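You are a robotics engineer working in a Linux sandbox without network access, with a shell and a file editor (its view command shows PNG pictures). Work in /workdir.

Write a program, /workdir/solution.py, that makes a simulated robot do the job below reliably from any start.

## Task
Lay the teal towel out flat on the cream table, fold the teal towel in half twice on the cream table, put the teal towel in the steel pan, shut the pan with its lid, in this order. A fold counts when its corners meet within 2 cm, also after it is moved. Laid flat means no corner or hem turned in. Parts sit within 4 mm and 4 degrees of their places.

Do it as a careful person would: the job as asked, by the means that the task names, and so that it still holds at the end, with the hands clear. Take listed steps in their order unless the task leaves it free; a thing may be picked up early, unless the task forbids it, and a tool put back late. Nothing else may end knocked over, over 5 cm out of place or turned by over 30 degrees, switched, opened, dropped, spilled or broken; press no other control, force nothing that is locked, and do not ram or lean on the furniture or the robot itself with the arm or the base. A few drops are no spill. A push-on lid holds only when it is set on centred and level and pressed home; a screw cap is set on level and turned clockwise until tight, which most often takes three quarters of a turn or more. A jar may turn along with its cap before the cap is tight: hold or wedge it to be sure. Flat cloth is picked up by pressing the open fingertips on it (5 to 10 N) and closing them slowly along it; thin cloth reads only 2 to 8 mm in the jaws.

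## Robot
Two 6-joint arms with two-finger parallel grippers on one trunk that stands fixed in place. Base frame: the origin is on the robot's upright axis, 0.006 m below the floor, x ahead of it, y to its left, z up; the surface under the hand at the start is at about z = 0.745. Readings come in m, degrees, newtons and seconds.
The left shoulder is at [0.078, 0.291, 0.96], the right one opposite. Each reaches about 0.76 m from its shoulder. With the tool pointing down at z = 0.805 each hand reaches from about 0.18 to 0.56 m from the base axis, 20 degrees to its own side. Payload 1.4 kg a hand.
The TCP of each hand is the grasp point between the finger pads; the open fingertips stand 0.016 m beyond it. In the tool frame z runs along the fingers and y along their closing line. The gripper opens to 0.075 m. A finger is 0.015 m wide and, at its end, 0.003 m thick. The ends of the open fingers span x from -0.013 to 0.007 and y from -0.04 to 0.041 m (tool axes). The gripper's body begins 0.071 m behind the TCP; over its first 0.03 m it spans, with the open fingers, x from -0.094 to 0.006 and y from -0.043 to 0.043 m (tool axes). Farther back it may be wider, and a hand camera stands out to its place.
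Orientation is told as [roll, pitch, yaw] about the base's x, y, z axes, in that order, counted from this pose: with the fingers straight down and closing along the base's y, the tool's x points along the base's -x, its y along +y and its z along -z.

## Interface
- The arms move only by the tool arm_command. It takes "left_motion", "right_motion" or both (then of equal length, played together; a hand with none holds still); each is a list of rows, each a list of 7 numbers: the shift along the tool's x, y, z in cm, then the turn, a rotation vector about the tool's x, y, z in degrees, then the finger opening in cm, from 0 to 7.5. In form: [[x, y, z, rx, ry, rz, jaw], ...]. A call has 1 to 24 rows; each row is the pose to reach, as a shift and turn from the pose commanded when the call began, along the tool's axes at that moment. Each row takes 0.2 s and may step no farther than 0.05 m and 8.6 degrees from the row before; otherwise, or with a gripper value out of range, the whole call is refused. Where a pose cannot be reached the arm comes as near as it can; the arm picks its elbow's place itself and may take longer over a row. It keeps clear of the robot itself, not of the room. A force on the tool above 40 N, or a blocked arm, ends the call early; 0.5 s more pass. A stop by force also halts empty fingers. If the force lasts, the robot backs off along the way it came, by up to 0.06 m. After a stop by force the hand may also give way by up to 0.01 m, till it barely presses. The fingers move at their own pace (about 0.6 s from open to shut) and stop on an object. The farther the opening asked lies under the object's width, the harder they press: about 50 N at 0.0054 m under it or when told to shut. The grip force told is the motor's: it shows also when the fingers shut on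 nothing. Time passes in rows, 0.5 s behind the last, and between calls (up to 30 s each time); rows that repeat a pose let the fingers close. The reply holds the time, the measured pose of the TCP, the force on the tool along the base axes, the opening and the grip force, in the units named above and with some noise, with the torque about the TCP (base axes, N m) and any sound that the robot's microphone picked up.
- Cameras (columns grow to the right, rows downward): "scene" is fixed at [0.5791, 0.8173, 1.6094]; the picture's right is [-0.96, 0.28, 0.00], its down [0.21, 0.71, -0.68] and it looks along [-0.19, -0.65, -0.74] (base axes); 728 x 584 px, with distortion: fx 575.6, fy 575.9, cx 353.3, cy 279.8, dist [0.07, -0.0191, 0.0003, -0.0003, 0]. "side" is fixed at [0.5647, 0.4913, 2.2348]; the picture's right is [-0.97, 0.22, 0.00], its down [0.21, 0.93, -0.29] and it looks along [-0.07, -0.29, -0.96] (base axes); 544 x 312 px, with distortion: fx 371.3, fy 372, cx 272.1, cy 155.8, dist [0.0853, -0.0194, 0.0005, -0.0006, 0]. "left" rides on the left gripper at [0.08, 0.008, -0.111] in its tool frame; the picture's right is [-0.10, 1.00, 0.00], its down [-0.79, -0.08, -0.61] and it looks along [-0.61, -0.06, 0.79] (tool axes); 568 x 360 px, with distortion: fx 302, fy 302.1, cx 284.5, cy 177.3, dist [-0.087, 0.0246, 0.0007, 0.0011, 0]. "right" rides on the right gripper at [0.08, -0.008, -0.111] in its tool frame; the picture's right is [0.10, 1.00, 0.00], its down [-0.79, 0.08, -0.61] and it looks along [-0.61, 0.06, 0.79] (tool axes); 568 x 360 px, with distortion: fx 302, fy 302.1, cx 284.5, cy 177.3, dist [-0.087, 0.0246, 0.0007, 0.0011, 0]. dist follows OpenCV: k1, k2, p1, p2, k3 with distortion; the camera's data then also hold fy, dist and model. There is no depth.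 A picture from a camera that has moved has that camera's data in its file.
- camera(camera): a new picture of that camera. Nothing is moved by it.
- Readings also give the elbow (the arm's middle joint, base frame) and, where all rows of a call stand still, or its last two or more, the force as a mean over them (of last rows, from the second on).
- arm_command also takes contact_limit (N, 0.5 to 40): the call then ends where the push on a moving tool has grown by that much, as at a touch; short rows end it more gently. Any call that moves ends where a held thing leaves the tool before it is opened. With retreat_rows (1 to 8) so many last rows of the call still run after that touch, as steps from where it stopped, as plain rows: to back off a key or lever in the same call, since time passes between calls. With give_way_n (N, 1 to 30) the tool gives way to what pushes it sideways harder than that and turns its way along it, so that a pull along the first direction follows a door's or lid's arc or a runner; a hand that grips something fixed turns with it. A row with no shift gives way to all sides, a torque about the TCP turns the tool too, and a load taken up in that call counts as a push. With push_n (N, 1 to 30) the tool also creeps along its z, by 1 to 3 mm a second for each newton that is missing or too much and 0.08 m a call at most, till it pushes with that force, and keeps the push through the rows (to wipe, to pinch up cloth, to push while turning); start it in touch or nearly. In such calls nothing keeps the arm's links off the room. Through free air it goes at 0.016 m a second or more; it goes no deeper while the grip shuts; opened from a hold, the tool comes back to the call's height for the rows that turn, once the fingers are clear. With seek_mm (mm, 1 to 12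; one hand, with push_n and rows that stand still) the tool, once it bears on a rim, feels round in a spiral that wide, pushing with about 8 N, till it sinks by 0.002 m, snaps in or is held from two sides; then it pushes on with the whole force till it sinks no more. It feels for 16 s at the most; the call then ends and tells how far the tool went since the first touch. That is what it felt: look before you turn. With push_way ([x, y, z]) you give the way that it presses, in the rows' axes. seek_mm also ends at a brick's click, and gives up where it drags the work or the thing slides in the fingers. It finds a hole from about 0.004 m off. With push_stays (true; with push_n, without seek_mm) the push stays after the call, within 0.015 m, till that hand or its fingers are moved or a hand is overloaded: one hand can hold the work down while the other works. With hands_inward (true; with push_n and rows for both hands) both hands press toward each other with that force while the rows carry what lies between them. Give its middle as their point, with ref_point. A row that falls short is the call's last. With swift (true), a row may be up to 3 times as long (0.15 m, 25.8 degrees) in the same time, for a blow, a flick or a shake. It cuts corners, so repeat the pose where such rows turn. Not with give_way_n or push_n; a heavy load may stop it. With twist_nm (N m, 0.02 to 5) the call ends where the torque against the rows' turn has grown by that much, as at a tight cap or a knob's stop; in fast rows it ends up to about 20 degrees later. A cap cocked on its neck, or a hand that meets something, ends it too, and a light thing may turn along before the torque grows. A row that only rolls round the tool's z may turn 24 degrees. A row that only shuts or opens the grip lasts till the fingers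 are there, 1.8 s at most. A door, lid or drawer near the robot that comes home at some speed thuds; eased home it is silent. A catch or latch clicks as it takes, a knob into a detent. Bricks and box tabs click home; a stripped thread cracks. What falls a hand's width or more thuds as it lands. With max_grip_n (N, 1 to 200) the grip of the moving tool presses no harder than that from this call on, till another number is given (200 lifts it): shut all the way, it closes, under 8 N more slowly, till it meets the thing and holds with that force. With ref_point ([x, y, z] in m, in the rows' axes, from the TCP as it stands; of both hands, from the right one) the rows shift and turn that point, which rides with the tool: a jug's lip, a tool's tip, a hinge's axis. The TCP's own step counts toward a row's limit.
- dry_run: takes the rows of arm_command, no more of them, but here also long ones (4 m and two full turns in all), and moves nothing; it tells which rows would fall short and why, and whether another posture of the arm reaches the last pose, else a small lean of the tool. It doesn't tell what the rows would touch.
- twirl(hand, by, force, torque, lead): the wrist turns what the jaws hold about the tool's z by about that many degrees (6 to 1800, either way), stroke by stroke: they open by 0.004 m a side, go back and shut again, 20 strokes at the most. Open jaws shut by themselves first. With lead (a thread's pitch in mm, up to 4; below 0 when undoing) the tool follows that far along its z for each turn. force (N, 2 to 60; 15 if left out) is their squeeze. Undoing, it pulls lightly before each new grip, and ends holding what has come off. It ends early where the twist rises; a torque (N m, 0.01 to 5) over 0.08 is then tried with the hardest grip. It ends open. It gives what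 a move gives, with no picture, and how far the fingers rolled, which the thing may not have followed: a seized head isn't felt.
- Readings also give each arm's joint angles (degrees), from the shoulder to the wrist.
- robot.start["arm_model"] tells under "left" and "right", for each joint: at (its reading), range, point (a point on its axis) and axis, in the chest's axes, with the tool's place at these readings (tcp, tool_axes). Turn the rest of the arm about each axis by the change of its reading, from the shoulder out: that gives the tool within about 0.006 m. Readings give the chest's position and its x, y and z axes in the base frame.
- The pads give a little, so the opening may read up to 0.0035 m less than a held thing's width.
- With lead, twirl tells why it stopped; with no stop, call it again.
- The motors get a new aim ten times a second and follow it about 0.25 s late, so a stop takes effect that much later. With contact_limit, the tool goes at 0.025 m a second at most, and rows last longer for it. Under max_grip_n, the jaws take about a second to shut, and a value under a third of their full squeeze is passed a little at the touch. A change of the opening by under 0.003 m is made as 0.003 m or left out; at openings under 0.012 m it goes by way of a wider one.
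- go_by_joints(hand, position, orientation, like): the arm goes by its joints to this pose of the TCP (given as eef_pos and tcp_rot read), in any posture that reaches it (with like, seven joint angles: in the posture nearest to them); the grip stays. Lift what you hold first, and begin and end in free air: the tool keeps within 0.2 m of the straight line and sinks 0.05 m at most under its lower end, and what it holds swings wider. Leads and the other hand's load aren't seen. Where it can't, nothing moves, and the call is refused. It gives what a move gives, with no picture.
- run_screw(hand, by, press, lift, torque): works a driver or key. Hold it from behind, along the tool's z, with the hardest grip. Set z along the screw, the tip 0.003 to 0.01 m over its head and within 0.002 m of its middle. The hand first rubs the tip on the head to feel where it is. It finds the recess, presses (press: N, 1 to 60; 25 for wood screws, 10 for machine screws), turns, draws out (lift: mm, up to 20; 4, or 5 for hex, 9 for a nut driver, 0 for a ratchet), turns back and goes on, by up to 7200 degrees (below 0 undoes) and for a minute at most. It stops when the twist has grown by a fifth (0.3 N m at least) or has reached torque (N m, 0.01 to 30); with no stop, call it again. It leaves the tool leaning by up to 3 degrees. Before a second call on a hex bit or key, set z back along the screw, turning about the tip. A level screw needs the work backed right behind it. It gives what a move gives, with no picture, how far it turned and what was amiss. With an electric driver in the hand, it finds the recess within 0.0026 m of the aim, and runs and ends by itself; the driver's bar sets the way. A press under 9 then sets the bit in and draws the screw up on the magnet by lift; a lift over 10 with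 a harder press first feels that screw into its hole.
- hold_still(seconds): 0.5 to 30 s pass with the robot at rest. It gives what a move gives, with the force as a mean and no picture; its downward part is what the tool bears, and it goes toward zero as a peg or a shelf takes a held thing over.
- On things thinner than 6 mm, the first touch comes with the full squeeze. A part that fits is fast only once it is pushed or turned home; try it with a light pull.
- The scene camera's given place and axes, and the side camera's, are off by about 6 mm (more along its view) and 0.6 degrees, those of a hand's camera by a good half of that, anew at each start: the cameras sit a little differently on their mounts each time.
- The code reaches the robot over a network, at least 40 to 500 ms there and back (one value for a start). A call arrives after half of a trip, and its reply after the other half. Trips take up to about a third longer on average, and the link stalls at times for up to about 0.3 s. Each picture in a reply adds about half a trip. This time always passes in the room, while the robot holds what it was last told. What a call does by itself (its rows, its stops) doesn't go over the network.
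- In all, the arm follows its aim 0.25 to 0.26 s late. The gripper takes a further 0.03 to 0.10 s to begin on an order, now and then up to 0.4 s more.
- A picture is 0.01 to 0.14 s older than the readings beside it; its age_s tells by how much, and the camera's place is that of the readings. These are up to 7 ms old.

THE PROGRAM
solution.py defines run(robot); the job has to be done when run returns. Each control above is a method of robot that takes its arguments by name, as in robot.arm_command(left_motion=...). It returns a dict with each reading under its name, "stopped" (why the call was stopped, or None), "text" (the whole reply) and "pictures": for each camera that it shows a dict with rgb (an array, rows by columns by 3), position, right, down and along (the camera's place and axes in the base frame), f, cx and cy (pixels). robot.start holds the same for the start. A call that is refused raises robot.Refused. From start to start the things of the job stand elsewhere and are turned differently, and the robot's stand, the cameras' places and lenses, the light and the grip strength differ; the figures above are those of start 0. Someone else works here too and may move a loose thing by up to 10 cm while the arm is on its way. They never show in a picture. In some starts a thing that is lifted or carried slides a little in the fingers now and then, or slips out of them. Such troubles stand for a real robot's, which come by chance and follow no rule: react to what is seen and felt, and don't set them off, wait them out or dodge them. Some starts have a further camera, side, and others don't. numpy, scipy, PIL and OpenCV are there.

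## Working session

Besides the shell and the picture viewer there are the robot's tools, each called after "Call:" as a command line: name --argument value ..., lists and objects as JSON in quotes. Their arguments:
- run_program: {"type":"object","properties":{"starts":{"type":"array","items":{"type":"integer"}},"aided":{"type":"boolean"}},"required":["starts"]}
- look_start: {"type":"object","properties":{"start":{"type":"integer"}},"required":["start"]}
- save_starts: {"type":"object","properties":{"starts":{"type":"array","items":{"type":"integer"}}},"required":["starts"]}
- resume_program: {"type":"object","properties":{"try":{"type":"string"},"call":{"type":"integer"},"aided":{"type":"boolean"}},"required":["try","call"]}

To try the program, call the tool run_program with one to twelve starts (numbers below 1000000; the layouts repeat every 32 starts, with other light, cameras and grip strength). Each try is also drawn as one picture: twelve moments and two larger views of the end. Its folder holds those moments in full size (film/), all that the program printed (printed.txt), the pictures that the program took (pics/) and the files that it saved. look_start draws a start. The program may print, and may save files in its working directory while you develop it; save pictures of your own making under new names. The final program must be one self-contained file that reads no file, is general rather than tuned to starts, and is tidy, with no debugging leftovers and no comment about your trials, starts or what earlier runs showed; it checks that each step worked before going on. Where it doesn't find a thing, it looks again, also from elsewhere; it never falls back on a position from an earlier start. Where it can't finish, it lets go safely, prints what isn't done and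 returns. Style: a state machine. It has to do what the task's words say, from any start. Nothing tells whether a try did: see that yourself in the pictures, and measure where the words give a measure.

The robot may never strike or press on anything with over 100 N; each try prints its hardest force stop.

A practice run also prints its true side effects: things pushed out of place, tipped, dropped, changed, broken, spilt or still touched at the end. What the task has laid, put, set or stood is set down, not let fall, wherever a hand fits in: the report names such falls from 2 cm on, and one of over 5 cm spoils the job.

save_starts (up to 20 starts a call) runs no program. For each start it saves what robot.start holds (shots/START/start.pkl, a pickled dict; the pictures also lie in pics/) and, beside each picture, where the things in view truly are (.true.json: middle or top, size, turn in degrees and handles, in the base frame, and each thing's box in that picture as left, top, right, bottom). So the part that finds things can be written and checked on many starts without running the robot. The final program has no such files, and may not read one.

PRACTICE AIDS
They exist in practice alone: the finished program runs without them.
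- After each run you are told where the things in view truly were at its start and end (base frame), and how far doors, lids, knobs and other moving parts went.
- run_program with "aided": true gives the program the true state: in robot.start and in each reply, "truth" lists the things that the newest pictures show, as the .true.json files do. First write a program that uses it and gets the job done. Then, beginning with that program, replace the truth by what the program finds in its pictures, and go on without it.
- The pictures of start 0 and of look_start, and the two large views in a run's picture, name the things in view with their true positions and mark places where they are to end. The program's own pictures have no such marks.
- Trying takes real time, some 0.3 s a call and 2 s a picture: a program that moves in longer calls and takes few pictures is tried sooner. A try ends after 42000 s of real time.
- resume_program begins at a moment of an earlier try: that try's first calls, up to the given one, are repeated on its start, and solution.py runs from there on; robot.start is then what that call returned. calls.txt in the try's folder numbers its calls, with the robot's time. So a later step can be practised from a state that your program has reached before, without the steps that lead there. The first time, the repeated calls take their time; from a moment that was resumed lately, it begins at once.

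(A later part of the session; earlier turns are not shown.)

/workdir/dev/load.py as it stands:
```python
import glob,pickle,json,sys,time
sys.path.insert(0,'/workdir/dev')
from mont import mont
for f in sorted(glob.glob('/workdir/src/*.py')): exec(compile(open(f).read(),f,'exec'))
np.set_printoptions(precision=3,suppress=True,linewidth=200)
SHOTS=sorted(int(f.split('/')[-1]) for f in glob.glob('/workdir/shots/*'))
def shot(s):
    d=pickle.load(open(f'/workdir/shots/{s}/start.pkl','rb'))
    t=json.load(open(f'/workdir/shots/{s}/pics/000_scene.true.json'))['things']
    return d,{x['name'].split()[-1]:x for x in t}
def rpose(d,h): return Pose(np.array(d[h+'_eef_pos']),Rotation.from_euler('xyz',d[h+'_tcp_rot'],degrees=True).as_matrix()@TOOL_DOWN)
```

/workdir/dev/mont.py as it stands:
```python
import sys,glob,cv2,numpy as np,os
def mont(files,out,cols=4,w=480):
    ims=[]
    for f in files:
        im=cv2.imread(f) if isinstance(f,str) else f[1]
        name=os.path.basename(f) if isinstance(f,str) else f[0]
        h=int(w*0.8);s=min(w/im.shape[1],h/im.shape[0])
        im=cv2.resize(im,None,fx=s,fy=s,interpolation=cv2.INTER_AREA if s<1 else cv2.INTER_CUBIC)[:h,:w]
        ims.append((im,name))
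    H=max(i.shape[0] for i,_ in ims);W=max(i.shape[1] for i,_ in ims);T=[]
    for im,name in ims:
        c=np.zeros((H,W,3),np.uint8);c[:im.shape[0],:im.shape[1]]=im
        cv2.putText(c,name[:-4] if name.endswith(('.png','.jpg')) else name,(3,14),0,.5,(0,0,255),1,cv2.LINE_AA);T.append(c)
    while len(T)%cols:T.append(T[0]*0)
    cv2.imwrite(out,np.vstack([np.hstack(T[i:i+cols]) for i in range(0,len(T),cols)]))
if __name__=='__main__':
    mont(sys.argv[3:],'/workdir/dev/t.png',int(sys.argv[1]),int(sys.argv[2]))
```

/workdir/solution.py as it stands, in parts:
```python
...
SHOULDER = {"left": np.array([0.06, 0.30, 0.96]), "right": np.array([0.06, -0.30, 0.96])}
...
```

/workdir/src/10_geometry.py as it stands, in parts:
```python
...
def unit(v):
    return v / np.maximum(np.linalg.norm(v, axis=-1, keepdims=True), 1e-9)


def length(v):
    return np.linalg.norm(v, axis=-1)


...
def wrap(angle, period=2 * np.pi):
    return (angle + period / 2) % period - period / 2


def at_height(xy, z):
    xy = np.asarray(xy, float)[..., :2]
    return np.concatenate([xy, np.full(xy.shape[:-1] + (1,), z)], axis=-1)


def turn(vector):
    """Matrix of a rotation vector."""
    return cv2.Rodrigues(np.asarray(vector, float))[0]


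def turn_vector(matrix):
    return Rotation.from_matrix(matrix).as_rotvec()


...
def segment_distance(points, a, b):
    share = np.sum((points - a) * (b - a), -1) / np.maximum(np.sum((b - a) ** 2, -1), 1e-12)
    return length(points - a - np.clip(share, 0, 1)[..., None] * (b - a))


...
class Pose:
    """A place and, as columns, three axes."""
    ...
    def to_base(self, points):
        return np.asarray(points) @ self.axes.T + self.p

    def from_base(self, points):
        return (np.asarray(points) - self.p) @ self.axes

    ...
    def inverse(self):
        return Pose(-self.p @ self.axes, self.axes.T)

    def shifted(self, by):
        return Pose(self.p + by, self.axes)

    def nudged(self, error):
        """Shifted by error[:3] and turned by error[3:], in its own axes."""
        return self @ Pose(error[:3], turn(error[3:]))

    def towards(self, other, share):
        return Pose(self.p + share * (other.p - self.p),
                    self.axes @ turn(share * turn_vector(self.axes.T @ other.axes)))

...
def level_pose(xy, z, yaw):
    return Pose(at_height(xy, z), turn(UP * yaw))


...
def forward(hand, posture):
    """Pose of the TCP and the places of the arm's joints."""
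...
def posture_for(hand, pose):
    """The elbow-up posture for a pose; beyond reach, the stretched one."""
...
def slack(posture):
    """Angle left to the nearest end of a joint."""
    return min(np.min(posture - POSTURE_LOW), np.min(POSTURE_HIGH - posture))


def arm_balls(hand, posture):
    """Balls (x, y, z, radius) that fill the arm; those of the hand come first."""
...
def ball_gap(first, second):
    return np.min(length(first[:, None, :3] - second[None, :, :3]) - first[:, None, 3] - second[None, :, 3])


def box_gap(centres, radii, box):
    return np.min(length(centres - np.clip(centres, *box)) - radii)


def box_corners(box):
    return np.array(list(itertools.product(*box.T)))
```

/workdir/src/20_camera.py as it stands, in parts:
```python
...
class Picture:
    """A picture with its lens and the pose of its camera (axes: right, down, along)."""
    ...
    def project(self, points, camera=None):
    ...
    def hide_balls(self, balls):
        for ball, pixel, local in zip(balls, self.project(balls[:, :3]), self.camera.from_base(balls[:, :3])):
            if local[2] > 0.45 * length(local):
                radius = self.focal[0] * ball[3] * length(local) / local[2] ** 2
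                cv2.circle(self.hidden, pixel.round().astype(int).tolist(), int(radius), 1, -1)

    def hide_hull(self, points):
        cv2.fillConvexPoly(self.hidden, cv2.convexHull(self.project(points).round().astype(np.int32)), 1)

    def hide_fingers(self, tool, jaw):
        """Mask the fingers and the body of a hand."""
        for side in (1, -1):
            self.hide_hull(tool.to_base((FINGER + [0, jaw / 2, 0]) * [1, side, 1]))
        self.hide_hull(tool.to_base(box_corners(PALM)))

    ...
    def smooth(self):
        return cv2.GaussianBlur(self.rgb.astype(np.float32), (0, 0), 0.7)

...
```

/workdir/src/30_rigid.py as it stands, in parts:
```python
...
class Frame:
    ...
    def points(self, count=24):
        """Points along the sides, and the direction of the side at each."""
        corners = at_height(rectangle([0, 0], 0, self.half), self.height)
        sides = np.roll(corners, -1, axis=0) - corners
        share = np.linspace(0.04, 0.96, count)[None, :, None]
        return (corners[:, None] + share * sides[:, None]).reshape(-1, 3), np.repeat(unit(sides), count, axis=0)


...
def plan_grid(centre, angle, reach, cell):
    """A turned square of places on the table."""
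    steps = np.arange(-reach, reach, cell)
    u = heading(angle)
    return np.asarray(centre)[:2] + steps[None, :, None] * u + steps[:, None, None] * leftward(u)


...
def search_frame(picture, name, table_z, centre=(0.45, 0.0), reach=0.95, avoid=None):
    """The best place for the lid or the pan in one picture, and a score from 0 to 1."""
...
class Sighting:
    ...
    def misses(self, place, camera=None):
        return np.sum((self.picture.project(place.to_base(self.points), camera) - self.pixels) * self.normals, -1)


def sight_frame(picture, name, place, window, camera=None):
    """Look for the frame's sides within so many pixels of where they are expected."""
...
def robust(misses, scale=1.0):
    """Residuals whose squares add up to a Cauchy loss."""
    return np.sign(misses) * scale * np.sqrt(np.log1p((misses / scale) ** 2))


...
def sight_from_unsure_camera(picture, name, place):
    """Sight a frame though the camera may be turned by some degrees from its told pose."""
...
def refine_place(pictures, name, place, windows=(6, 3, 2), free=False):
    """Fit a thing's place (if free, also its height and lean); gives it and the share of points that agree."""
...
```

```bash
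cd /workdir; cat > src/40_calibration.py <<'E'


# ---------------------------------------------------------------- self-calibration

TIP_CORNERS = np.array([[0.006, 0.039, FINGERTIP], [0.006, -0.039, FINGERTIP]])


class Calibration:
    """How far the joints and the cameras truly lie from what is told of them."""

    JOINT_SPREAD = np.array([0.8, 0.6, 0.6, 2, 2, 2]) * DEG
    MOUNT_SPREAD = np.array([0.003, 0.003, 0.006, 0.4 * DEG, 0.4 * DEG, 0.4 * DEG])

    def __init__(self, mounts):
        self.mounts = mounts
        self.joint_errors = {hand: np.zeros(6) for hand in HANDS}
        self.mount_errors = {name: np.zeros(6) for name in HANDS + ("scene",)}

    def mount(self, hand):
        return self.mounts[hand].nudged(self.mount_errors[hand])

    def tool(self, picture):
        return forward(picture.name, picture.posture + self.joint_errors[picture.name])[0]

    def camera(self, picture):
        if picture.name in HANDS:
            return self.tool(picture) @ self.mount(picture.name)
        return picture.told.nudged(self.mount_errors[picture.name])

    def find_fingertips(self, pictures):
        """Pairs of an open fingertip and its pixel; only the fingers are dark in all of a hand's pictures."""
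        brightest = np.max([picture.smooth.mean(axis=2) for picture in pictures], axis=0)
        found = []
        for tip in TIP_CORNERS:
            left, top = pictures[0].project(tip, self.mounts[pictures[0].name]).astype(int) - 35
            patch = brightest[top:top + 85, left:left + 70]
            labels, _ = ndimage.label(patch < (np.percentile(patch, 80) + np.percentile(patch[-15:], 10)) / 2)
            finger = labels[-1][labels[-1] > 0]
            if finger.size:
                rows, columns = np.nonzero(labels == np.bincount(finger).argmax())
                end = rows <= rows.min() + 1
                if rows.min() > 3 and end.sum() < 20:
                    found.append((tip, np.array([left + columns[end].mean(), top + rows.min() - 0.5])))
        return found

    def fit(self, sightings, places, scale):
        """Adjust all errors, the things' places and the table's height to the sightings."""
        names = list(places)
        tips = []
        for hand in HANDS:
            pictures = [s.picture for s in sightings if s.picture.name == hand]
            if pictures:
                tips += [(pictures[0], *found) for found in self.find_fingertips(pictures)]

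        def adopt(x):
            for i, hand in enumerate(HANDS):
                self.joint_errors[hand] = x[6 * i:6 * i + 6] * self.JOINT_SPREAD
                self.mount_errors[hand] = x[12 + 6 * i:18 + 6 * i] * self.MOUNT_SPREAD
            self.mount_errors["scene"] = x[24:30] * self.MOUNT_SPREAD * 1.7
            return {name: places[name].nudged(np.r_[0.03 * shift[:2], 0.01 * x[30], 0, 0, 0.05 * shift[2]])
                    for name, shift in zip(names, x[31:].reshape(-1, 3))}

        def residuals(x):
            moved = adopt(x)
            parts = [0.5 * robust(s.misses(moved[s.name], self.camera(s.picture)) * (1 if s.picture.name in HANDS else 2),
                                  scale) for s in sightings]
            parts += [2 * robust(p.project(tip, self.mount(p.name)) - pixel, 6) for p, tip, pixel in tips]
            return np.concatenate(parts + [x])

        start = np.concatenate([self.joint_errors[hand] / self.JOINT_SPREAD for hand in HANDS]
                               + [self.mount_errors[hand] / self.MOUNT_SPREAD for hand in HANDS]
                               + [self.mount_errors["scene"] / self.MOUNT_SPREAD / 1.7, np.zeros(1 + 3 * len(names))])
        places = adopt(least_squares(residuals, start, max_nfev=12, ftol=1e-3).x)
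        for sighting in sightings:
            sighting.picture.camera = self.camera(sighting.picture)
        return places
E
cat > src/50_body.py <<'E'


# ---------------------------------------------------------------- moving the arms

class StepFailed(Exception):
    """A step didn't work; the state machine looks again and retries."""


def tool_axes(yaw, lean=(0.0, 0.0)):
    """Fingers down, closing across the heading yaw, then leant so that they point towards lean."""
    return turn([lean[1], -lean[0], 0.0]) @ turn(UP * yaw) @ TOOL_DOWN


def rest_posture(hand, swing):
    """The arm drawn in, its hand high, swung outward by that angle."""
    return np.array([SIDE[hand] * swing, -8 * DEG, 102 * DEG, 80 * DEG, 0.0, 0.0])


def posture_is_free(hand, posture, margin=3 * DEG):
    """Within the joints' ranges and clear of the robot's trunk and of the arm's own links."""
    if slack(posture) < margin:
        return False
    balls = arm_balls(hand, posture)
    own, upper = balls[:len(HAND_BALLS)], balls[len(HAND_BALLS):len(HAND_BALLS) + 6]
    return min(box_gap(own[:, :3], own[:, 3], DECK), box_gap(balls[:, :3], balls[:, 3], MAST),
               ball_gap(own, upper)) > 0.012


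def arms_gap(postures):
    return ball_gap(*(arm_balls(hand, postures[hand]) for hand in HANDS))


class Body:
    """The robot's controls, in true poses: the calibration is applied both ways."""

    ROW_SHIFT, ROW_TURN, ROWS_A_CALL = 0.047, 8.2 * DEG, 24

    def __init__(self, robot):
        self.robot = robot
        self.readings = robot.start
        self.aim = {hand: self.read_pose(hand) for hand in HANDS}
        self.jaw = {hand: min(self.opening(hand), JAW_OPEN) for hand in HANDS}
        self.lenses = {name: Picture(name, robot.start["pictures"][name]) for name in HANDS + ("scene",)}
        self.calibration = Calibration({hand: self.aim[hand].inverse() @ self.lenses[hand].told for hand in HANDS})

    def read_pose(self, hand):
        spin = Rotation.from_euler("xyz", self.readings[hand + "_tcp_rot"], degrees=True).as_matrix()
        return Pose(np.array(self.readings[hand + "_eef_pos"], float), spin @ TOOL_DOWN)

    def opening(self, hand):
        return float(self.readings[hand + "_opening"])

    def posture(self, hand):
        return posture_for(hand, self.read_pose(hand)) + self.calibration.joint_errors[hand]

    def pose(self, hand):
        return forward(hand, self.posture(hand))[0]

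    def aimed_posture(self, hand):
        return posture_for(hand, self.aim[hand]) + self.calibration.joint_errors[hand]

    def aimed_pose(self, hand):
        return forward(hand, self.aimed_posture(hand))[0]

    def as_read(self, hand, pose):
        posture = posture_for(hand, pose) - self.calibration.joint_errors[hand]
        return forward(hand, np.clip(posture, POSTURE_LOW, POSTURE_HIGH))[0]

    def look(self, name):
        picture = Picture(name, self.robot.camera(camera=name)["pictures"][name])
        if name in HANDS:
            picture.posture = posture_for(name, picture.told @ self.calibration.mounts[name].inverse())
        picture.camera = self.calibration.camera(picture)
        for hand in HANDS:
            if hand != name:
                picture.hide_balls(arm_balls(hand, self.posture(hand)))
            if picture.camera.from_base(self.pose(hand).to_base(box_corners(PALM)))[:, 2].min() > 0.03:
                picture.hide_fingers(self.pose(hand), self.opening(hand))
        if name not in HANDS:
            picture.hide_hull(box_corners(DECK))
            picture.hide_hull(box_corners(MAST))
        return picture

    def play(self, paths, speed=1.0, **options):
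        """Move through lists of (pose, jaw) for each hand; None keeps either. False if stopped on the way."""
        rows = {hand: [(self.aim[hand], self.jaw[hand])] for hand in paths}
        for leg in zip(*paths.values()):
            ends, count = {}, 1
            for hand, (pose, jaw) in zip(paths, leg):
                start, start_jaw = rows[hand][-1]
                end = start if pose is None else self.as_read(hand, pose)
                ends[hand] = (start, end, start_jaw, start_jaw if jaw is None else jaw)
                count = max(count, int(np.ceil(length(end.p - start.p) / (self.ROW_SHIFT * speed))),
                            int(np.ceil(length(turn_vector(start.axes.T @ end.axes)) / (self.ROW_TURN * speed ** 0.5))))
            for hand, (start, end, start_jaw, end_jaw) in ends.items():
                rows[hand] += [(start.towards(end, share), start_jaw + share * (end_jaw - start_jaw))
                               for share in np.arange(1, count + 1) / count]
        total = len(next(iter(rows.values())))
        return all(self.send({hand: rows[hand][first:first + self.ROWS_A_CALL] for hand in rows}, options)
                   for first in range(1, total, self.ROWS_A_CALL))

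    def send(self, rows, options):
        motions = {}
        for hand in rows:
            back = self.aim[hand].inverse()
            motions[hand + "_motion"] = [
                np.r_[100 * (back @ pose).p, turn_vector((back @ pose).axes) / DEG, np.clip(100 * jaw, 0, 7.5)].tolist()
                for pose, jaw in rows[hand]]
        try:
            self.readings = self.robot.arm_command(**motions, **options)
        except self.robot.Refused as refusal:
            raise StepFailed(f"a move was refused: {refusal}") from refusal
        stopped = self.readings["stopped"]
        for hand in rows:
            if stopped:
                self.take_up_aim(hand, [(self.aim[hand], self.jaw[hand])] + rows[hand])
            else:
                self.aim[hand], self.jaw[hand] = rows[hand][-1]
        return not stopped

    def take_up_aim(self, hand, rows):
        """After a stop the aim lies on the rows' line, as far along as the tool got."""
        read = self.read_pose(hand)
        passed = [(a.towards(b, share), jaw) for (a, _), (b, jaw) in zip(rows, rows[1:]) for share in np.linspace(0, 1, 21)]
        pose, self.jaw[hand] = min(
            passed, key=lambda row: length(row[0].p - read.p) + 0.05 * np.linalg.norm(row[0].axes - read.axes))
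        self.aim[hand] = pose if length(pose.p - read.p) < 0.008 else read

    def wait(self, seconds):
        self.readings = self.robot.hold_still(seconds=seconds)

    def route(self, goals):
        """Postures on the way to these, joint by joint; None if the robot would be in its own way."""
        now = {hand: self.aimed_posture(hand) for hand in HANDS}
        count = max(1, int(np.ceil(max(np.abs(goals[hand] - now[hand]).max() for hand in goals) / (14 * DEG))))
        steps = [{hand: now[hand] + share * (goals[hand] - now[hand]) for hand in goals}
                 for share in np.arange(1, count + 1) / count]
        return steps if all(arms_gap({**now, **step}) > min(0.01, arms_gap(now) - 0.002) for step in steps) else None

    def travel(self, goals, jaw=None, speed=1.0):
        """Go through free air to a posture for each hand, and make sure of getting there."""
        steps = self.route(goals)
        if steps is None:
            for hand in HANDS:
                self.follow(self.route({hand: rest_posture(hand, 10 * DEG)}) or [], None, speed)
            steps = self.route(goals)
        if steps is None or not self.follow(steps, jaw, speed):
            raise StepFailed("an arm was held up on its way")
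        for _ in range(3):
            astray = [hand for hand in goals if length(self.read_pose(hand).p - self.aim[hand].p) > 0.008
                      or np.linalg.norm(self.read_pose(hand).axes - self.aim[hand].axes) > 3 * DEG]
            if not astray:
                return
            self.aim.update({hand: self.read_pose(hand) for hand in astray})
            self.follow([{hand: goals[hand] for hand in astray}], jaw, speed)
        raise StepFailed("a hand didn't reach its place")

    def follow(self, steps, jaw, speed):
        paths = {}
        for hand in steps[0] if steps else ():
            floor = min(self.aimed_pose(hand).p[2], forward(hand, steps[-1][hand])[0].p[2])
            poses = [forward(hand, step[hand])[0] for step in steps]
            paths[hand] = [(pose.shifted(UP * max(0.0, floor - pose.p[2])), jaw) for pose in poses]
        return not paths or self.play(paths, speed)
E
cat > src/60_world.py <<'E'


# ---------------------------------------------------------------- what is known of the table

class Scene:
    """The table, the lid and the pan, and the looks that keep their places up to date."""

    def __init__(self, body):
        self.body = body
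        self.table_z = 0.74
        self.places = {}
        self.table = None

    def clear_view(self, points):
        """Draw the arms in so that the scene camera sees these points."""
        camera = self.body.lenses["scene"].told.p
        goals = {}
        for hand in HANDS:
            def cost(swing):
                balls = arm_balls(hand, rest_posture(hand, swing))
                gaps = segment_distance(balls[:, None, :3], points[None], camera) - balls[:, 3:]
                return np.mean(gaps.min(axis=0) < 0.02) + 0.03 * abs(swing - 15 * DEG)

            goals[hand] = rest_posture(hand, min(np.arange(-30, 121, 15) * DEG, key=cost))
        self.body.travel(goals, JAW_OPEN)

    def viewpoints(self, hand, target, distances):
        """Free postures from which the hand's camera has the target between the open fingertips."""
        mount = self.body.calibration.mount(hand)
        sight = unit(np.array([0.008, 0, FINGERTIP]) - mount.p)
        found = []
        for yaw, ahead, aside, distance in itertools.product(np.arange(-140, 141, 20), (-24, -12, 0, 12, 24),
                                                             (-24, -12, 0, 12, 24), distances):
            axes = tool_axes(yaw * DEG, np.array([ahead, aside]) * DEG)
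            pose = Pose(target - axes @ (mount.p + distance * sight), axes)
            if pose.p[2] > self.table_z + 0.13 and pose.p[0] < 0.62:
                posture = posture_for(hand, pose)
                if posture_is_free(hand, posture, 7 * DEG):
                    found.append(posture)
        return found

    def tour(self, hand, targets):
        """Pictures of each target from postures as unlike as can be."""
        chosen = []
        away = rest_posture(OTHER[hand], 70 * DEG)
        for target, count in targets:
            options = [q for q in self.viewpoints(hand, target, (0.36, 0.46, 0.6))
                       if arms_gap({hand: q, OTHER[hand]: away}) > 0.04]
            for _ in range(count if options else 0):
                chosen.append(max(options, key=lambda q: min([length((q - c) * [1, 1, 1, 1, 1.5, 1]) for c in chosen] + [2])
                                  - 3 * length(forward(hand, q)[0].p - target)))
        pictures = []
        while chosen:
            chosen.sort(key=lambda q: -np.abs(q - self.body.posture(hand)).max())
            self.body.travel({hand: chosen.pop(), OTHER[hand]: away}, JAW_OPEN)
            pictures.append(self.body.look(hand))
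        return pictures

    def search(self):
        """Find the lid and the pan roughly, anywhere on the table."""
        area = at_height(plan_grid((0.42, 0), 0, 0.6, 0.1)[:, 3:10].reshape(-1, 2), self.table_z)
        self.clear_view(area)
        found = {}
        pictures = [self.body.look("scene")]
        for swing in (-35, 0, 35, 70, None):
            for picture, name in itertools.product(pictures, FRAMES):
                score, place = search_frame(picture, name, self.table_z,
                                            avoid=found["lid"][1] if name == "pan" and "lid" in found else None)
                if score > found.get(name, (0.45,))[0]:
                    found[name] = (score, place)
            if swing is None or len(found) == 2 and min(score for score, _ in found.values()) > 0.55:
                break
            self.body.travel({hand: rest_posture(hand, swing * DEG) for hand in HANDS})
            pictures = [self.body.look(hand) for hand in HANDS]
        if len(found) < 2:
            raise StepFailed("the lid or the pan wasn't found")
        self.places = {name: place for name, (_, place) in found.items()}

    def calibrate(self):
        """Look at the lid and the pan with every camera, and fit one true frame to it all."""
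        self.search()
        pictures = [self.body.look("scene")]
        for hand in HANDS:
            near, far = sorted((place.p for place in self.places.values()), key=lambda p: length(p - SHOULDER[hand]))
            pictures += self.tour(hand, [(far, 3), (near, 4)])
        sightings = []
        for name in FRAMES:
            self.places[name], _ = refine_place(pictures[:1], name, self.places[name])
            sightings.append(sight_frame(pictures[0], name, self.places[name], 3))
            sightings += [sight_from_unsure_camera(picture, name, self.places[name]) for picture in pictures[1:]
                          if length(picture.project(self.places[name].p) - picture.middle) < 120]
        places = self.body.calibration.fit(sightings, self.places, 5.0)
        for window in (6, 3):
            sightings = [sight_frame(picture, name, places[name], window) for picture in pictures for name in FRAMES]
            sightings = [sighting for sighting in sightings if len(sighting.points) > 15]
            places = self.body.calibration.fit(sightings, places, window / 3)
        self.places, self.table_z = places, places["lid"].p[2]
        self.sightings = sightings
E
cat > dev/harness.py <<'E'


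# ======== development harness (not part of the final program)
import pickle as _pk, sys as _sys, time as _time, traceback as _tb
np.set_printoptions(precision=3, suppress=True, linewidth=220)
TRUTH = {}
class Logged:
    def __init__(s, robot):
        s.r = robot; s.start = robot.start; s.Refused = robot.Refused; s.n = 0; s.t = 0
        s.f = open('calls.pkl', 'wb'); s.keep('start', {}, robot.start)
    def keep(s, name, kw, r):
        for x in r.get('truth') or []: TRUTH[x['name'].split()[-1]] = x
        s.t = r.get('t', s.t)
        c = dict(r); c['pictures'] = {k: dict(v, rgb=cv2.imencode('.png', v['rgb'])[1]) for k, v in r.get('pictures', {}).items()}
        _pk.dump((name, kw, c), s.f); s.f.flush()
        if r.get('stopped') and 'as was asked' not in r['stopped']: print('   STOP', s.n, r['stopped'][:200])
        for k in r:
            if any(w in k for w in ('sound', 'short', 'heard', 'note')): print('   NOTE', s.n, k, r[k])
    def __getattr__(s, name):
        def call(**kw):
            s.n += 1; r = getattr(s.r, name)(**kw); s.keep(name, kw, r); return r
        return call
def logged(fn):
    def go(robot):
        global ROBOT
        out = _sys.stdout; _sys.stdout = open('log.txt', 'w', buffering=1); t0 = _time.time()
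        try:
            ROBOT = Logged(robot); fn(ROBOT)
        except Exception:
            _tb.print_exc(file=_sys.stdout); out.write(_tb.format_exc()[-300:])
        finally:
            print('real', round(_time.time() - t0), 'cpu', round(_time.process_time())); _sys.stdout = out
    return go
E
cat > dev/exp_cal.py <<'E'
@logged
def run(robot):
    b=Body(robot);sc=Scene(b);sc.calibrate()
    print('calls',robot.n,'z err',round(1000*(sc.table_z-TRUTH['table']['top'][2]),1),*[f"{n} {((x.p[:2]-TRUTH[n]['centre'][:2])*1000).round(1)} {wrap(x.yaw/DEG-TRUTH[n]['yaw'],180):.1f}" for n,x in sc.places.items()],[(v/DEG).round(1).tolist() for v in b.calibration.joint_errors.values()])
    print('  ',*[f"{s.picture.name[0]}{s.name[0]}{len(s.points)}:{np.median(abs(s.misses(sc.places[s.name]))):.1f}" for s in sc.sightings])
E
cat > dev/build.sh <<'E'
#!/bin/bash
cd /workdir; cat src/*.py > solution.py
if [ -n "$1" ]; then cat dev/harness.py "$@" >> solution.py; fi
python3 -m py_compile solution.py && echo built
E
chmod +x dev/build.sh; dev/build.sh dev/exp_cal.py
```

```text
built
```

Call:
run_program --starts '[1,9,14,22,25,26]' --aided true

```text
start 1: the program ran to its end; ended at 56 s after 32 calls; force stops 0; side effects: none; picture: runs/005_start1/film.png
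truly, at the start (base frame, m): teal towel middle [0.364, 0.027, 0.758], its own corners [[0.459, 0.082, 0.742], [0.357, -0.034, 0.739], [0.39, 0.007, 0.799], [0.259, 0.131, 0.74]], 28% lying open; cream table top [0.472, 0.017, 0.737], turned -96.0 degrees; steel pan top [0.435, -0.306, 0.741], turned -156.0 degrees; steel pan middle [0.435, -0.306, 0.767], turned -156.0 degrees; clear pan lid middle [0.51, 0.393, 0.757], turned 53.0 degrees
truly, at the end (base frame, m): teal towel middle [0.364, 0.027, 0.758], its own corners [[0.459, 0.082, 0.742], [0.357, -0.034, 0.739], [0.39, 0.007, 0.799], [0.259, 0.131, 0.74]], 28% lying open; cream table top [0.472, 0.017, 0.737], turned -96.0 degrees; steel pan top [0.435, -0.306, 0.741], turned -156.0 degrees; steel pan middle [0.435, -0.306, 0.767], turned -156.0 degrees; clear pan lid middle [0.51, 0.393, 0.757], turned 53.0 degrees

start 9: the program ran to its end; ended at 71 s after 37 calls; force stops 0; side effects: none; picture: runs/005_start9/film.png
truly, at the start (base frame, m): teal towel middle [0.303, -0.24, 0.755], its own corners [[0.405, -0.224, 0.735], [0.269, -0.318, 0.735], [0.343, -0.305, 0.768], [0.249, -0.098, 0.735]], 25% lying open; cream table top [0.392, -0.294, 0.732], turned -138.0 degrees; steel pan top [0.095, -0.549, 0.736], turned -156.0 degrees; steel pan middle [0.095, -0.549, 0.762], turned -156.0 degrees; clear pan lid middle [0.614, 0.031, 0.752], turned 129.0 degrees
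truly, at the end (base frame, m): teal towel middle [0.303, -0.24, 0.755], its own corners [[0.405, -0.224, 0.735], [0.269, -0.318, 0.735], [0.343, -0.305, 0.768], [0.249, -0.098, 0.735]], 25% lying open; cream table top [0.392, -0.294, 0.732], turned -138.0 degrees; steel pan top [0.095, -0.549, 0.736], turned -156.0 degrees; steel pan middle [0.095, -0.549, 0.762], turned -156.0 degrees; clear pan lid middle [0.614, 0.031, 0.752], turned 129.0 degrees

start 14: the program ran to its end; ended at 58 s after 33 calls; force stops 0; side effects: none; picture: runs/005_start14/film.png
truly, at the start (base frame, m): teal towel middle [0.532, 0.026, 0.765], its own corners [[0.613, 0.097, 0.749], [0.549, -0.054, 0.746], [0.578, 0.008, 0.802], [0.413, 0.112, 0.746]], 26% lying open; cream table top [0.637, 0.024, 0.743], turned -87.0 degrees; steel pan top [0.669, -0.333, 0.747], turned 59.0 degrees; steel pan middle [0.669, -0.333, 0.773], turned 59.0 degrees; clear pan lid middle [0.563, 0.357, 0.763], turned -147.0 degrees
truly, at the end (base frame, m): teal towel middle [0.532, 0.026, 0.765], its own corners [[0.613, 0.097, 0.749], [0.549, -0.054, 0.746], [0.578, 0.008, 0.802], [0.413, 0.112, 0.746]], 26% lying open; cream table top [0.637, 0.024, 0.743], turned -87.0 degrees; steel pan top [0.669, -0.333, 0.747], turned 59.0 degrees; steel pan middle [0.669, -0.333, 0.773], turned 59.0 degrees; clear pan lid middle [0.563, 0.357, 0.763], turned -147.0 degrees

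start 22: the program ran to its end; ended at 56 s after 32 calls; force stops 0; side effects: none; picture: runs/005_start22/film.png
truly, at the start (base frame, m): teal towel middle [0.382, -0.055, 0.761], its own corners [[0.438, 0.035, 0.743], [0.421, -0.129, 0.742], [0.436, -0.069, 0.796], [0.243, 0.002, 0.743]], 27% lying open; cream table top [0.531, -0.041, 0.74], turned -84.0 degrees; steel pan top [0.553, -0.374, 0.744], turned 149.0 degrees; steel pan middle [0.553, -0.374, 0.77], turned 149.0 degrees; clear pan lid middle [0.56, 0.263, 0.76], turned 95.0 degrees
truly, at the end (base frame, m): teal towel middle [0.382, -0.055, 0.761], its own corners [[0.438, 0.035, 0.743], [0.421, -0.129, 0.742], [0.436, -0.069, 0.796], [0.243, 0.002, 0.743]], 27% lying open; cream table top [0.531, -0.041, 0.74], turned -84.0 degrees; steel pan top [0.553, -0.374, 0.744], turned 149.0 degrees; steel pan middle [0.553, -0.374, 0.77], turned 149.0 degrees; clear pan lid middle [0.56, 0.263, 0.76], turned 95.0 degrees

start 25: the program ran to its end; ended at 52 s after 25 calls; force stops 0; side effects: none; picture: runs/005_start25/film.png
truly, at the start (base frame, m): teal towel middle [0.34, 0.313, 0.766], its own corners [[0.427, 0.368, 0.747], [0.335, 0.225, 0.746], [0.412, 0.258, 0.761], [0.233, 0.418, 0.746]], 25% lying open; cream table top [0.473, 0.337, 0.743], turned -76.0 degrees; steel pan top [0.468, -0.051, 0.747], turned -113.0 degrees; steel pan middle [0.468, -0.051, 0.773], turned -113.0 degrees; clear pan lid middle [0.347, 0.722, 0.763], turned -178.0 degrees
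truly, at the end (base frame, m): teal towel middle [0.34, 0.313, 0.766], its own corners [[0.427, 0.368, 0.747], [0.335, 0.225, 0.746], [0.412, 0.258, 0.761], [0.233, 0.418, 0.746]], 25% lying open; cream table top [0.473, 0.337, 0.743], turned -76.0 degrees; steel pan top [0.468, -0.051, 0.747], turned -113.0 degrees; steel pan middle [0.468, -0.051, 0.773], turned -113.0 degrees; clear pan lid middle [0.347, 0.722, 0.763], turned -178.0 degrees

start 26: the program ran to its end; ended at 58 s after 33 calls; force stops 0; side effects: none; picture: runs/005_start26/film.png
truly, at the start (base frame, m): teal towel middle [0.387, -0.038, 0.754], its own corners [[0.438, 0.053, 0.736], [0.427, -0.109, 0.735], [0.454, -0.046, 0.782], [0.241, 0.007, 0.735]], 26% lying open; cream table top [0.527, -0.069, 0.732], turned -89.0 degrees; steel pan top [0.502, -0.488, 0.736], turned 124.0 degrees; steel pan middle [0.502, -0.488, 0.762], turned 124.0 degrees; clear pan lid middle [0.529, 0.396, 0.752], turned -90.0 degrees
truly, at the end (base frame, m): teal towel middle [0.387, -0.038, 0.754], its own corners [[0.438, 0.053, 0.736], [0.427, -0.109, 0.735], [0.454, -0.046, 0.782], [0.241, 0.007, 0.735]], 26% lying open; cream table top [0.527, -0.069, 0.732], turned -89.0 degrees; steel pan top [0.502, -0.488, 0.736], turned 124.0 degrees; steel pan middle [0.502, -0.488, 0.762], turned 124.0 degrees; clear pan lid middle [0.529, 0.396, 0.752], turned -90.0 degrees
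```

```bash
cd /workdir; tail -n 12 runs/005*/log.txt | cut -c1-300
```

```text
==> runs/005_start1/log.txt <==
calls 32 z err -8.0 lid [ 6.3 -1.8] -0.7 pan [-6.  -7.7] -1.0 [[-0.4, 1.5, -0.4, -1.1, -0.5, 1.5], [-1.7, 2.0, -0.5, 1.2, 0.4, -0.4]]
   sl87:0.1 sp95:0.4 ll68:0.4 ll63:0.4 lp73:0.8 lp65:0.8 ll65:0.6 ll67:0.5 lp39:1.2 lp59:0.3 rl27:0.1 rp64:0.7 rl41:0.3 rp73:0.9 rp45:0.5 rl70:2.1 rl59:0.7 rl79:1.1 rp56:0.4
real 47 cpu 5

==> runs/005_start14/log.txt <==
calls 33 z err -12.2 lid [11.7  0.4] -0.4 pan [ 2.5 -5.6] -1.1 [[-0.2, 1.9, -0.5, -2.7, 0.4, 0.7], [-1.7, 1.7, -0.5, 0.0, 2.2, -0.8]]
   sl96:0.1 sp96:0.1 lp63:0.3 lp56:1.1 ll63:0.4 ll70:0.6 lp82:1.7 ll63:0.2 ll76:0.2 lp40:0.6 rp54:0.8 rl88:0.1 rl73:0.5 rl58:0.7 rp56:0.9 rp67:1.0 rp49:0.1
real 48 cpu 5

==> runs/005_start22/log.txt <==
calls 32 z err -10.8 lid [-3.6 12.7] 1.2 pan [8.6 8.8] 0.9 [[1.7, 2.0, -0.4, 1.4, -0.2, -2.3], [0.6, 1.3, -0.1, -1.6, 0.7, -1.0]]
   sl96:0.3 sp96:0.2 ll67:0.6 lp34:0.7 lp64:1.1 lp74:1.1 ll68:0.6 ll62:0.9 ll63:0.8 rp58:0.3 rl28:0.5 rp65:0.6 rp59:1.9 rl68:0.9 rl76:0.4 rl70:0.4 rp38:0.5
real 44 cpu 5

==> runs/005_start25/log.txt <==
calls 25 z err -2.3 lid [-18.3   7.9] 1.7 pan [0.9 6.3] 1.5 [[2.4, 0.2, 0.9, 0.5, -3.1, 2.3], [0.8, -0.7, 0.4, -1.3, -0.5, 1.6]]
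   sl96:0.1 sp95:0.2 ll67:1.0 ll68:0.8 ll75:0.7 lp58:1.3 lp62:0.8 ll65:0.3 lp57:0.6 rp57:0.5 rl33:0.2 rp62:1.0 rp41:0.7 rp52:0.2
real 41 cpu 5

==> runs/005_start26/log.txt <==
calls 33 z err -2.4 lid [27.6 -7.4] -2.0 pan [ -6.8 -14.1] -2.6 [[-1.3, -1.7, 2.1, -6.5, -1.6, 0.8], [-1.6, 0.4, -1.0, 1.4, -1.3, -1.3]]
   sl87:0.1 sp93:0.4 ll76:2.0 ll41:4.7 lp50:0.9 lp64:0.7 lp52:0.6 ll67:3.1 ll73:0.4 rp41:0.6 rl78:0.5 rl65:0.9 rl79:0.6 rp44:1.3 rp42:0.3 rp67:0.8
real 49 cpu 6

==> runs/005_start9/log.txt <==
calls 37 z err -3.3 lid [ 0.4 -9.8] -1.1 pan [-26.4  -8.1] -0.9 [[-1.3, 0.5, 0.4, -1.3, 1.1, 1.8], [-1.6, 1.4, -0.6, 3.6, 0.4, -3.4]]
   sl96:0.1 sp37:0.1 ll58:0.3 ll66:0.1 ll66:0.1 ll71:0.1 rp37:0.5 rp62:0.7 rl64:0.3 rl68:3.0 rl64:0.3 rp47:2.1 rp25:4.3
real 65 cpu 18
```

```bash
cd /workdir; cat >> dev/load.py <<'E'
def calls(run):
    out=[]
    with open(f'/workdir/runs/{run}/calls.pkl','rb') as f:
        while True:
            try: out.append(pickle.load(f))
            except EOFError: return out
def decode(r):
    r=dict(r);r['pictures']={k:dict(v,rgb=cv2.imdecode(v['rgb'],1)) for k,v in r['pictures'].items()};return r
class Replay:
    class Refused(Exception):pass
    def __init__(s,run):
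        s.c=calls(run);s.n=0;s.truth={};s.start=s.get(0)
    def get(s,n):
        r=decode(s.c[n][2])
        for x in r.get('truth') or []: s.truth[x['name'].split()[-1]]=x
        return r
    def __getattr__(s,name):
        def call(**kw):
            s.n+=1;assert s.c[s.n][0]==name,(s.n,name);return s.get(s.n)
        return call
def picture_at(R,b,n):
    k=n
    while 'left_eef_pos' not in R.c[k][2]:k-=1
    b.readings=R.c[k][2];R.n=n-1;p=b.look(R.c[n][1]['camera']);p.n=n;p.readings=b.readings;return p
E
cat > dev/t3.py <<'E'
exec(open('dev/load.py').read())
for st in (26,22):
    R=Replay(f'005_start{st}');b=Body(R);t=shot(st)[1];z=t['table']['top'][2]
    P=[picture_at(R,b,n) for n,c in enumerate(R.c) if c[0]=='camera']
    places={n:level_pose(t[n]['centre'],z,t[n]['yaw']*DEG) for n in FRAMES}
    for p in P:
        if p.name=='scene':continue
        name=min(FRAMES,key=lambda n:length(p.project(places[n].p)-p.middle));s=sight_from_unsure_camera(p,name,places[name])
        tool=b.calibration.tool(p);m=b.calibration.mounts[p.name]
        r=least_squares(lambda e:s.misses(places[name],tool.nudged(e)@m),np.zeros(6),loss='soft_l1',x_scale=.01)
        q=p.posture;J=np.array([turn_vector(tool.axes.T@forward(p.name,q+1e-4*np.eye(6)[i])[0].axes)/1e-4 for i in (3,4,5)]).T
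        print(st,p.name[0],name,len(s.points),np.median(abs(r.fun)).round(2),'q',(q/DEG).round(),'dq',(np.linalg.solve(J,r.x[3:])/DEG).round(1),'dp',(r.x[:3]*1000).round())
E
python3 dev/t3.py
```

```text
26 l lid 76 0.04 q [ 35.  18. 107.  48. -33. -27.] dq [-3.8 -2.3 -0.1] dp [-7.  3. -7.]
26 l lid 61 0.05 q [ -6.   2. 131.  24.  25.  -2.] dq [-3.3 -1.8  0.2] dp [-1. -0. -1.]
26 l pan 62 0.24 q [-66.  31.  72.  45.  12.  -2.] dq [-5.  -4.3  2.6] dp [-43.   2.   1.]
26 l pan 77 0.18 q [-59.  34.  63.  49.   8.  23.] dq [-4.2 -3.   1.6] dp [-33.  17. -16.]
26 l pan 64 0.55 q [-73.  35.  67.  48.  15. -29.] dq [-2.7  3.  -1.5] dp [-41. -51.  12.]
26 l lid 68 0.06 q [  -6.    9.  117.   31.   14. -103.] dq [-3.  -1.9  0.7] dp [-2. -0. -6.]
26 l lid 79 0.06 q [ 25.  11. 111.  35. -10.  83.] dq [-3.6 -2.5  0.2] dp [ 0.  4. -4.]
26 r pan 47 0.25 q [-42.  16. 107.  46.  24.   1.] dq [ 0.7  2.8 -2.5] dp [  3.  21. -18.]
26 r lid 76 0.04 q [ 46.  29.  65.  52.  -0. -54.] dq [ 0.7 -1.9 -1.8] dp [ 2.  4. -4.]
26 r lid 64 0.04 q [58. 46. 61. 40. -7. -4.] dq [ 0.8 -2.  -2. ] dp [ 6.  1. -0.]
26 r lid 77 0.03 q [ 66.  51.  52.  44. -11.  42.] dq [ 0.8 -2.2 -2.1] dp [ 5. -2.  2.]
26 r pan 45 0.08 q [-10.   8. 117.  29.  -8. 108.] dq [ 0.1 -1.2 -2.5] dp [-12.  50.   9.]
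26 r pan 41 0.09 q [-41.  38.  69.  70.  33. 100.] dq [ 1.5 -1.  -2.1] dp [ 2.  1. -2.]
26 r pan 69 0.11 q [ -47.   34.   83.   56.   26. -104.] dq [ 1.  -1.1 -2.3] dp [-0.  2. -3.]
22 l lid 67 0.03 q [ 11.   7. 121.  29. -16.   8.] dq [ 2.3 -0.1 -2.8] dp [-1. -5. 10.]
22 l pan 43 0.29 q [-53.  45.  63.  37.   4.   8.] dq [ 1.3  0.6 -2.7] dp [-29.  13.  -1.]
22 l pan 67 0.1 q [-69.  21.  88.  40.  13. -45.] dq [ 2.4  0.1 -2.8] dp [ 2. 12. 14.]
22 l pan 75 0.15 q [-65.  57.  40.  50.  11. -61.] dq [ 2.7  0.1 -2.6] dp [-1. 12. 13.]
22 l lid 68 0.07 q [ 11.  16. 107.  37. -27. -94.] dq [ 2.5 -0.1 -2.7] dp [-6. -5. 11.]
22 l lid 63 0.08 q [-16.  45.  53.  76.  26.  85.] dq [ 3.5 -0.6 -3.1] dp [ 0. -5. 12.]
22 l lid 64 0.05 q [  3.  18.  99.  39.  -2. 103.] dq [ 2.9 -0.  -2.6] dp [-5. -9. 12.]
22 r pan 58 0.2 q [-34.  24. 103.  45.  33. -11.] dq [-0.1  0.2 -0.6] dp [-0. -3. -7.]
22 r pan 67 0.6 q [-33.  50.  55.  77.  27. -74.] dq [-1.7  0.4  0.6] dp [ 4. -2. -4.]
22 r pan 57 0.09 q [  -7.   17.  100.   38.   -9. -108.] dq [-0.6 -0.  -0.3] dp [ 3. -2. -6.]
22 r lid 68 0.05 q [ 45.  58.  47.  41.  -0. -55.] dq [-0.1 -0.1 -0.5] dp [-2.  1.  2.]
22 r lid 76 0.04 q [55. 29. 90. 28. -6. 33.] dq [-0.6  0.4 -0.6] dp [ 1. -1.  1.]
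22 r lid 71 0.05 q [55. 64. 35. 48. -6. 93.] dq [-0.9 -0.1 -0.6] dp [ 1. -5.  3.]
22 r pan 39 0.1 q [-25.  27.  89.  51.  31.  99.] dq [-0.8  1.2 -0.3] dp [22. -1.  7.]
```

```bash
cd /workdir; cat > dev/t3.py <<'E'
exec(open('dev/load.py').read())
ims=[]
for st in (1,9,14,22,25,26):
    R=Replay(f'005_start{st}');b=Body(R);t=shot(st)[1];z=t['table']['top'][2]
    P=[picture_at(R,b,n) for n,c in enumerate(R.c) if c[0]=='camera']
    k=max(i for i,p in enumerate(P) if p.name=='scene');P=P[k:]
    true={n:level_pose(t[n]['centre'],z,t[n]['yaw']*DEG) for n in FRAMES}
    lid=refine_place(P[:1],'lid',search_frame(P[0],'lid',.74,true['lid'].p,.3)[1])[0]
    S=[sight_frame(P[0],'lid',lid,3)]+[sight_from_unsure_camera(p,'lid',lid) for p in P[1:] if length(p.project(lid.p)-p.middle)<120]
    pl=b.calibration.fit(S,{'lid':lid},5)
    for p in P:p.camera=b.calibration.camera(p)
    S=[sight_frame(p,'lid',pl['lid'],6) for p in P];S=[s for s in S if len(s.points)>15]
    pl=b.calibration.fit(S,pl,1.5)
    for p in P:p.camera=b.calibration.camera(p)
    pan=refine_place(P[:1],'pan',search_frame(P[0],'pan',pl['lid'].p[2],true['pan'].p,.3)[1])[0]
    print(st,((pl['lid'].p-true['lid'].p)*1000).round(1),(wrap(pl['lid'].yaw-true['lid'].yaw,np.pi)/DEG).round(1),'pan',((pan.p-true['pan'].p)*1000).round(1),[(v/DEG).round(1).tolist() for v in b.calibration.joint_errors.values()],*[f"{s.picture.name[0]}{len(s.points)}:{np.median(abs(s.misses(pl[s.name]))):.1f}" for s in S])
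    for p in [p for p in P if p.name=='right' and length(p.project(true['pan'].p)-p.middle)<120][:2]:
        im=p.rgb[...,::-1].copy()
        for u in p.project(true['pan'].to_base(FRAMES['pan'].points(8)[0])):cv2.circle(im,u.round().astype(int).tolist(),1,(0,0,255),-1)
        ims.append((str(st),im))
mont(ims,'dev/t.png',3,568)
E
python3 dev/t3.py
```

```text
1 [ 5.2 -0.9  0.8] -0.5 pan [-2.5  1.9  0.8] [[-0.3, -0.3, -0.1, -0.4, -0.3, 0.8], [-1.1, 1.0, 0.0, 1.6, -0.2, -0.0]] s92:0.1 l68:0.5 l61:0.1 l65:0.3 l67:0.4 r22:0.2 r42:0.9 r73:0.6 r58:0.4 r79:0.7
9 [ 1.6 -6.3 -0.1] -1.1 pan [-6.9  4.9 -0.1] [[-1.0, 0.2, 0.3, -0.9, 1.1, 2.1], [-0.5, 1.8, -1.4, 3.8, -0.8, -3.0]] s96:0.1 l57:0.4 l65:0.1 l66:0.1 l71:0.1 r64:0.5 r69:0.2 r65:0.4
14 [13.4 -2.7 -6.5] -0.2 pan [ 8.1 -8.  -6.5] [[-0.6, 0.5, 0.3, -2.9, 0.5, -0.2], [-1.7, 0.9, 0.3, -0.1, 1.8, -0.9]] s96:0.1 l62:0.1 l71:0.3 l62:0.3 l76:0.3 r88:0.2 r72:0.2 r60:0.2
22 [-6.2 10.9  0.4] 0.9 pan [3.6 7.4 0.4] [[1.4, 0.2, -0.3, 2.7, -0.0, -2.3], [1.1, 0.4, -0.3, -0.4, 0.0, -0.2]] s96:0.1 l67:0.3 l68:0.2 l63:0.3 l65:0.5 r30:0.4 r68:0.3 r76:0.2 r71:0.2
25 [-5.7 -1.5 -0.4] 0.3 pan [-6.4 -1.9 -0.4] [[0.5, 0.6, 0.5, 0.8, -2.9, 1.7], [-0.0, -0.0, 0.0, 0.0, -0.0, -0.0]] s96:0.1 l67:0.2 l67:0.5 l75:0.9 l65:0.2
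26 [13.7 -3.9 -1.7] -0.2 pan [11.4 -6.4 -1.7] [[0.5, -0.5, 0.4, -3.3, -2.5, 0.8], [-0.9, 0.9, 0.2, -0.5, -1.4, -2.4]] s92:0.1 l76:0.3 l62:0.5 l67:0.5 l78:0.3 r76:0.1 r64:0.3 r77:0.2
```

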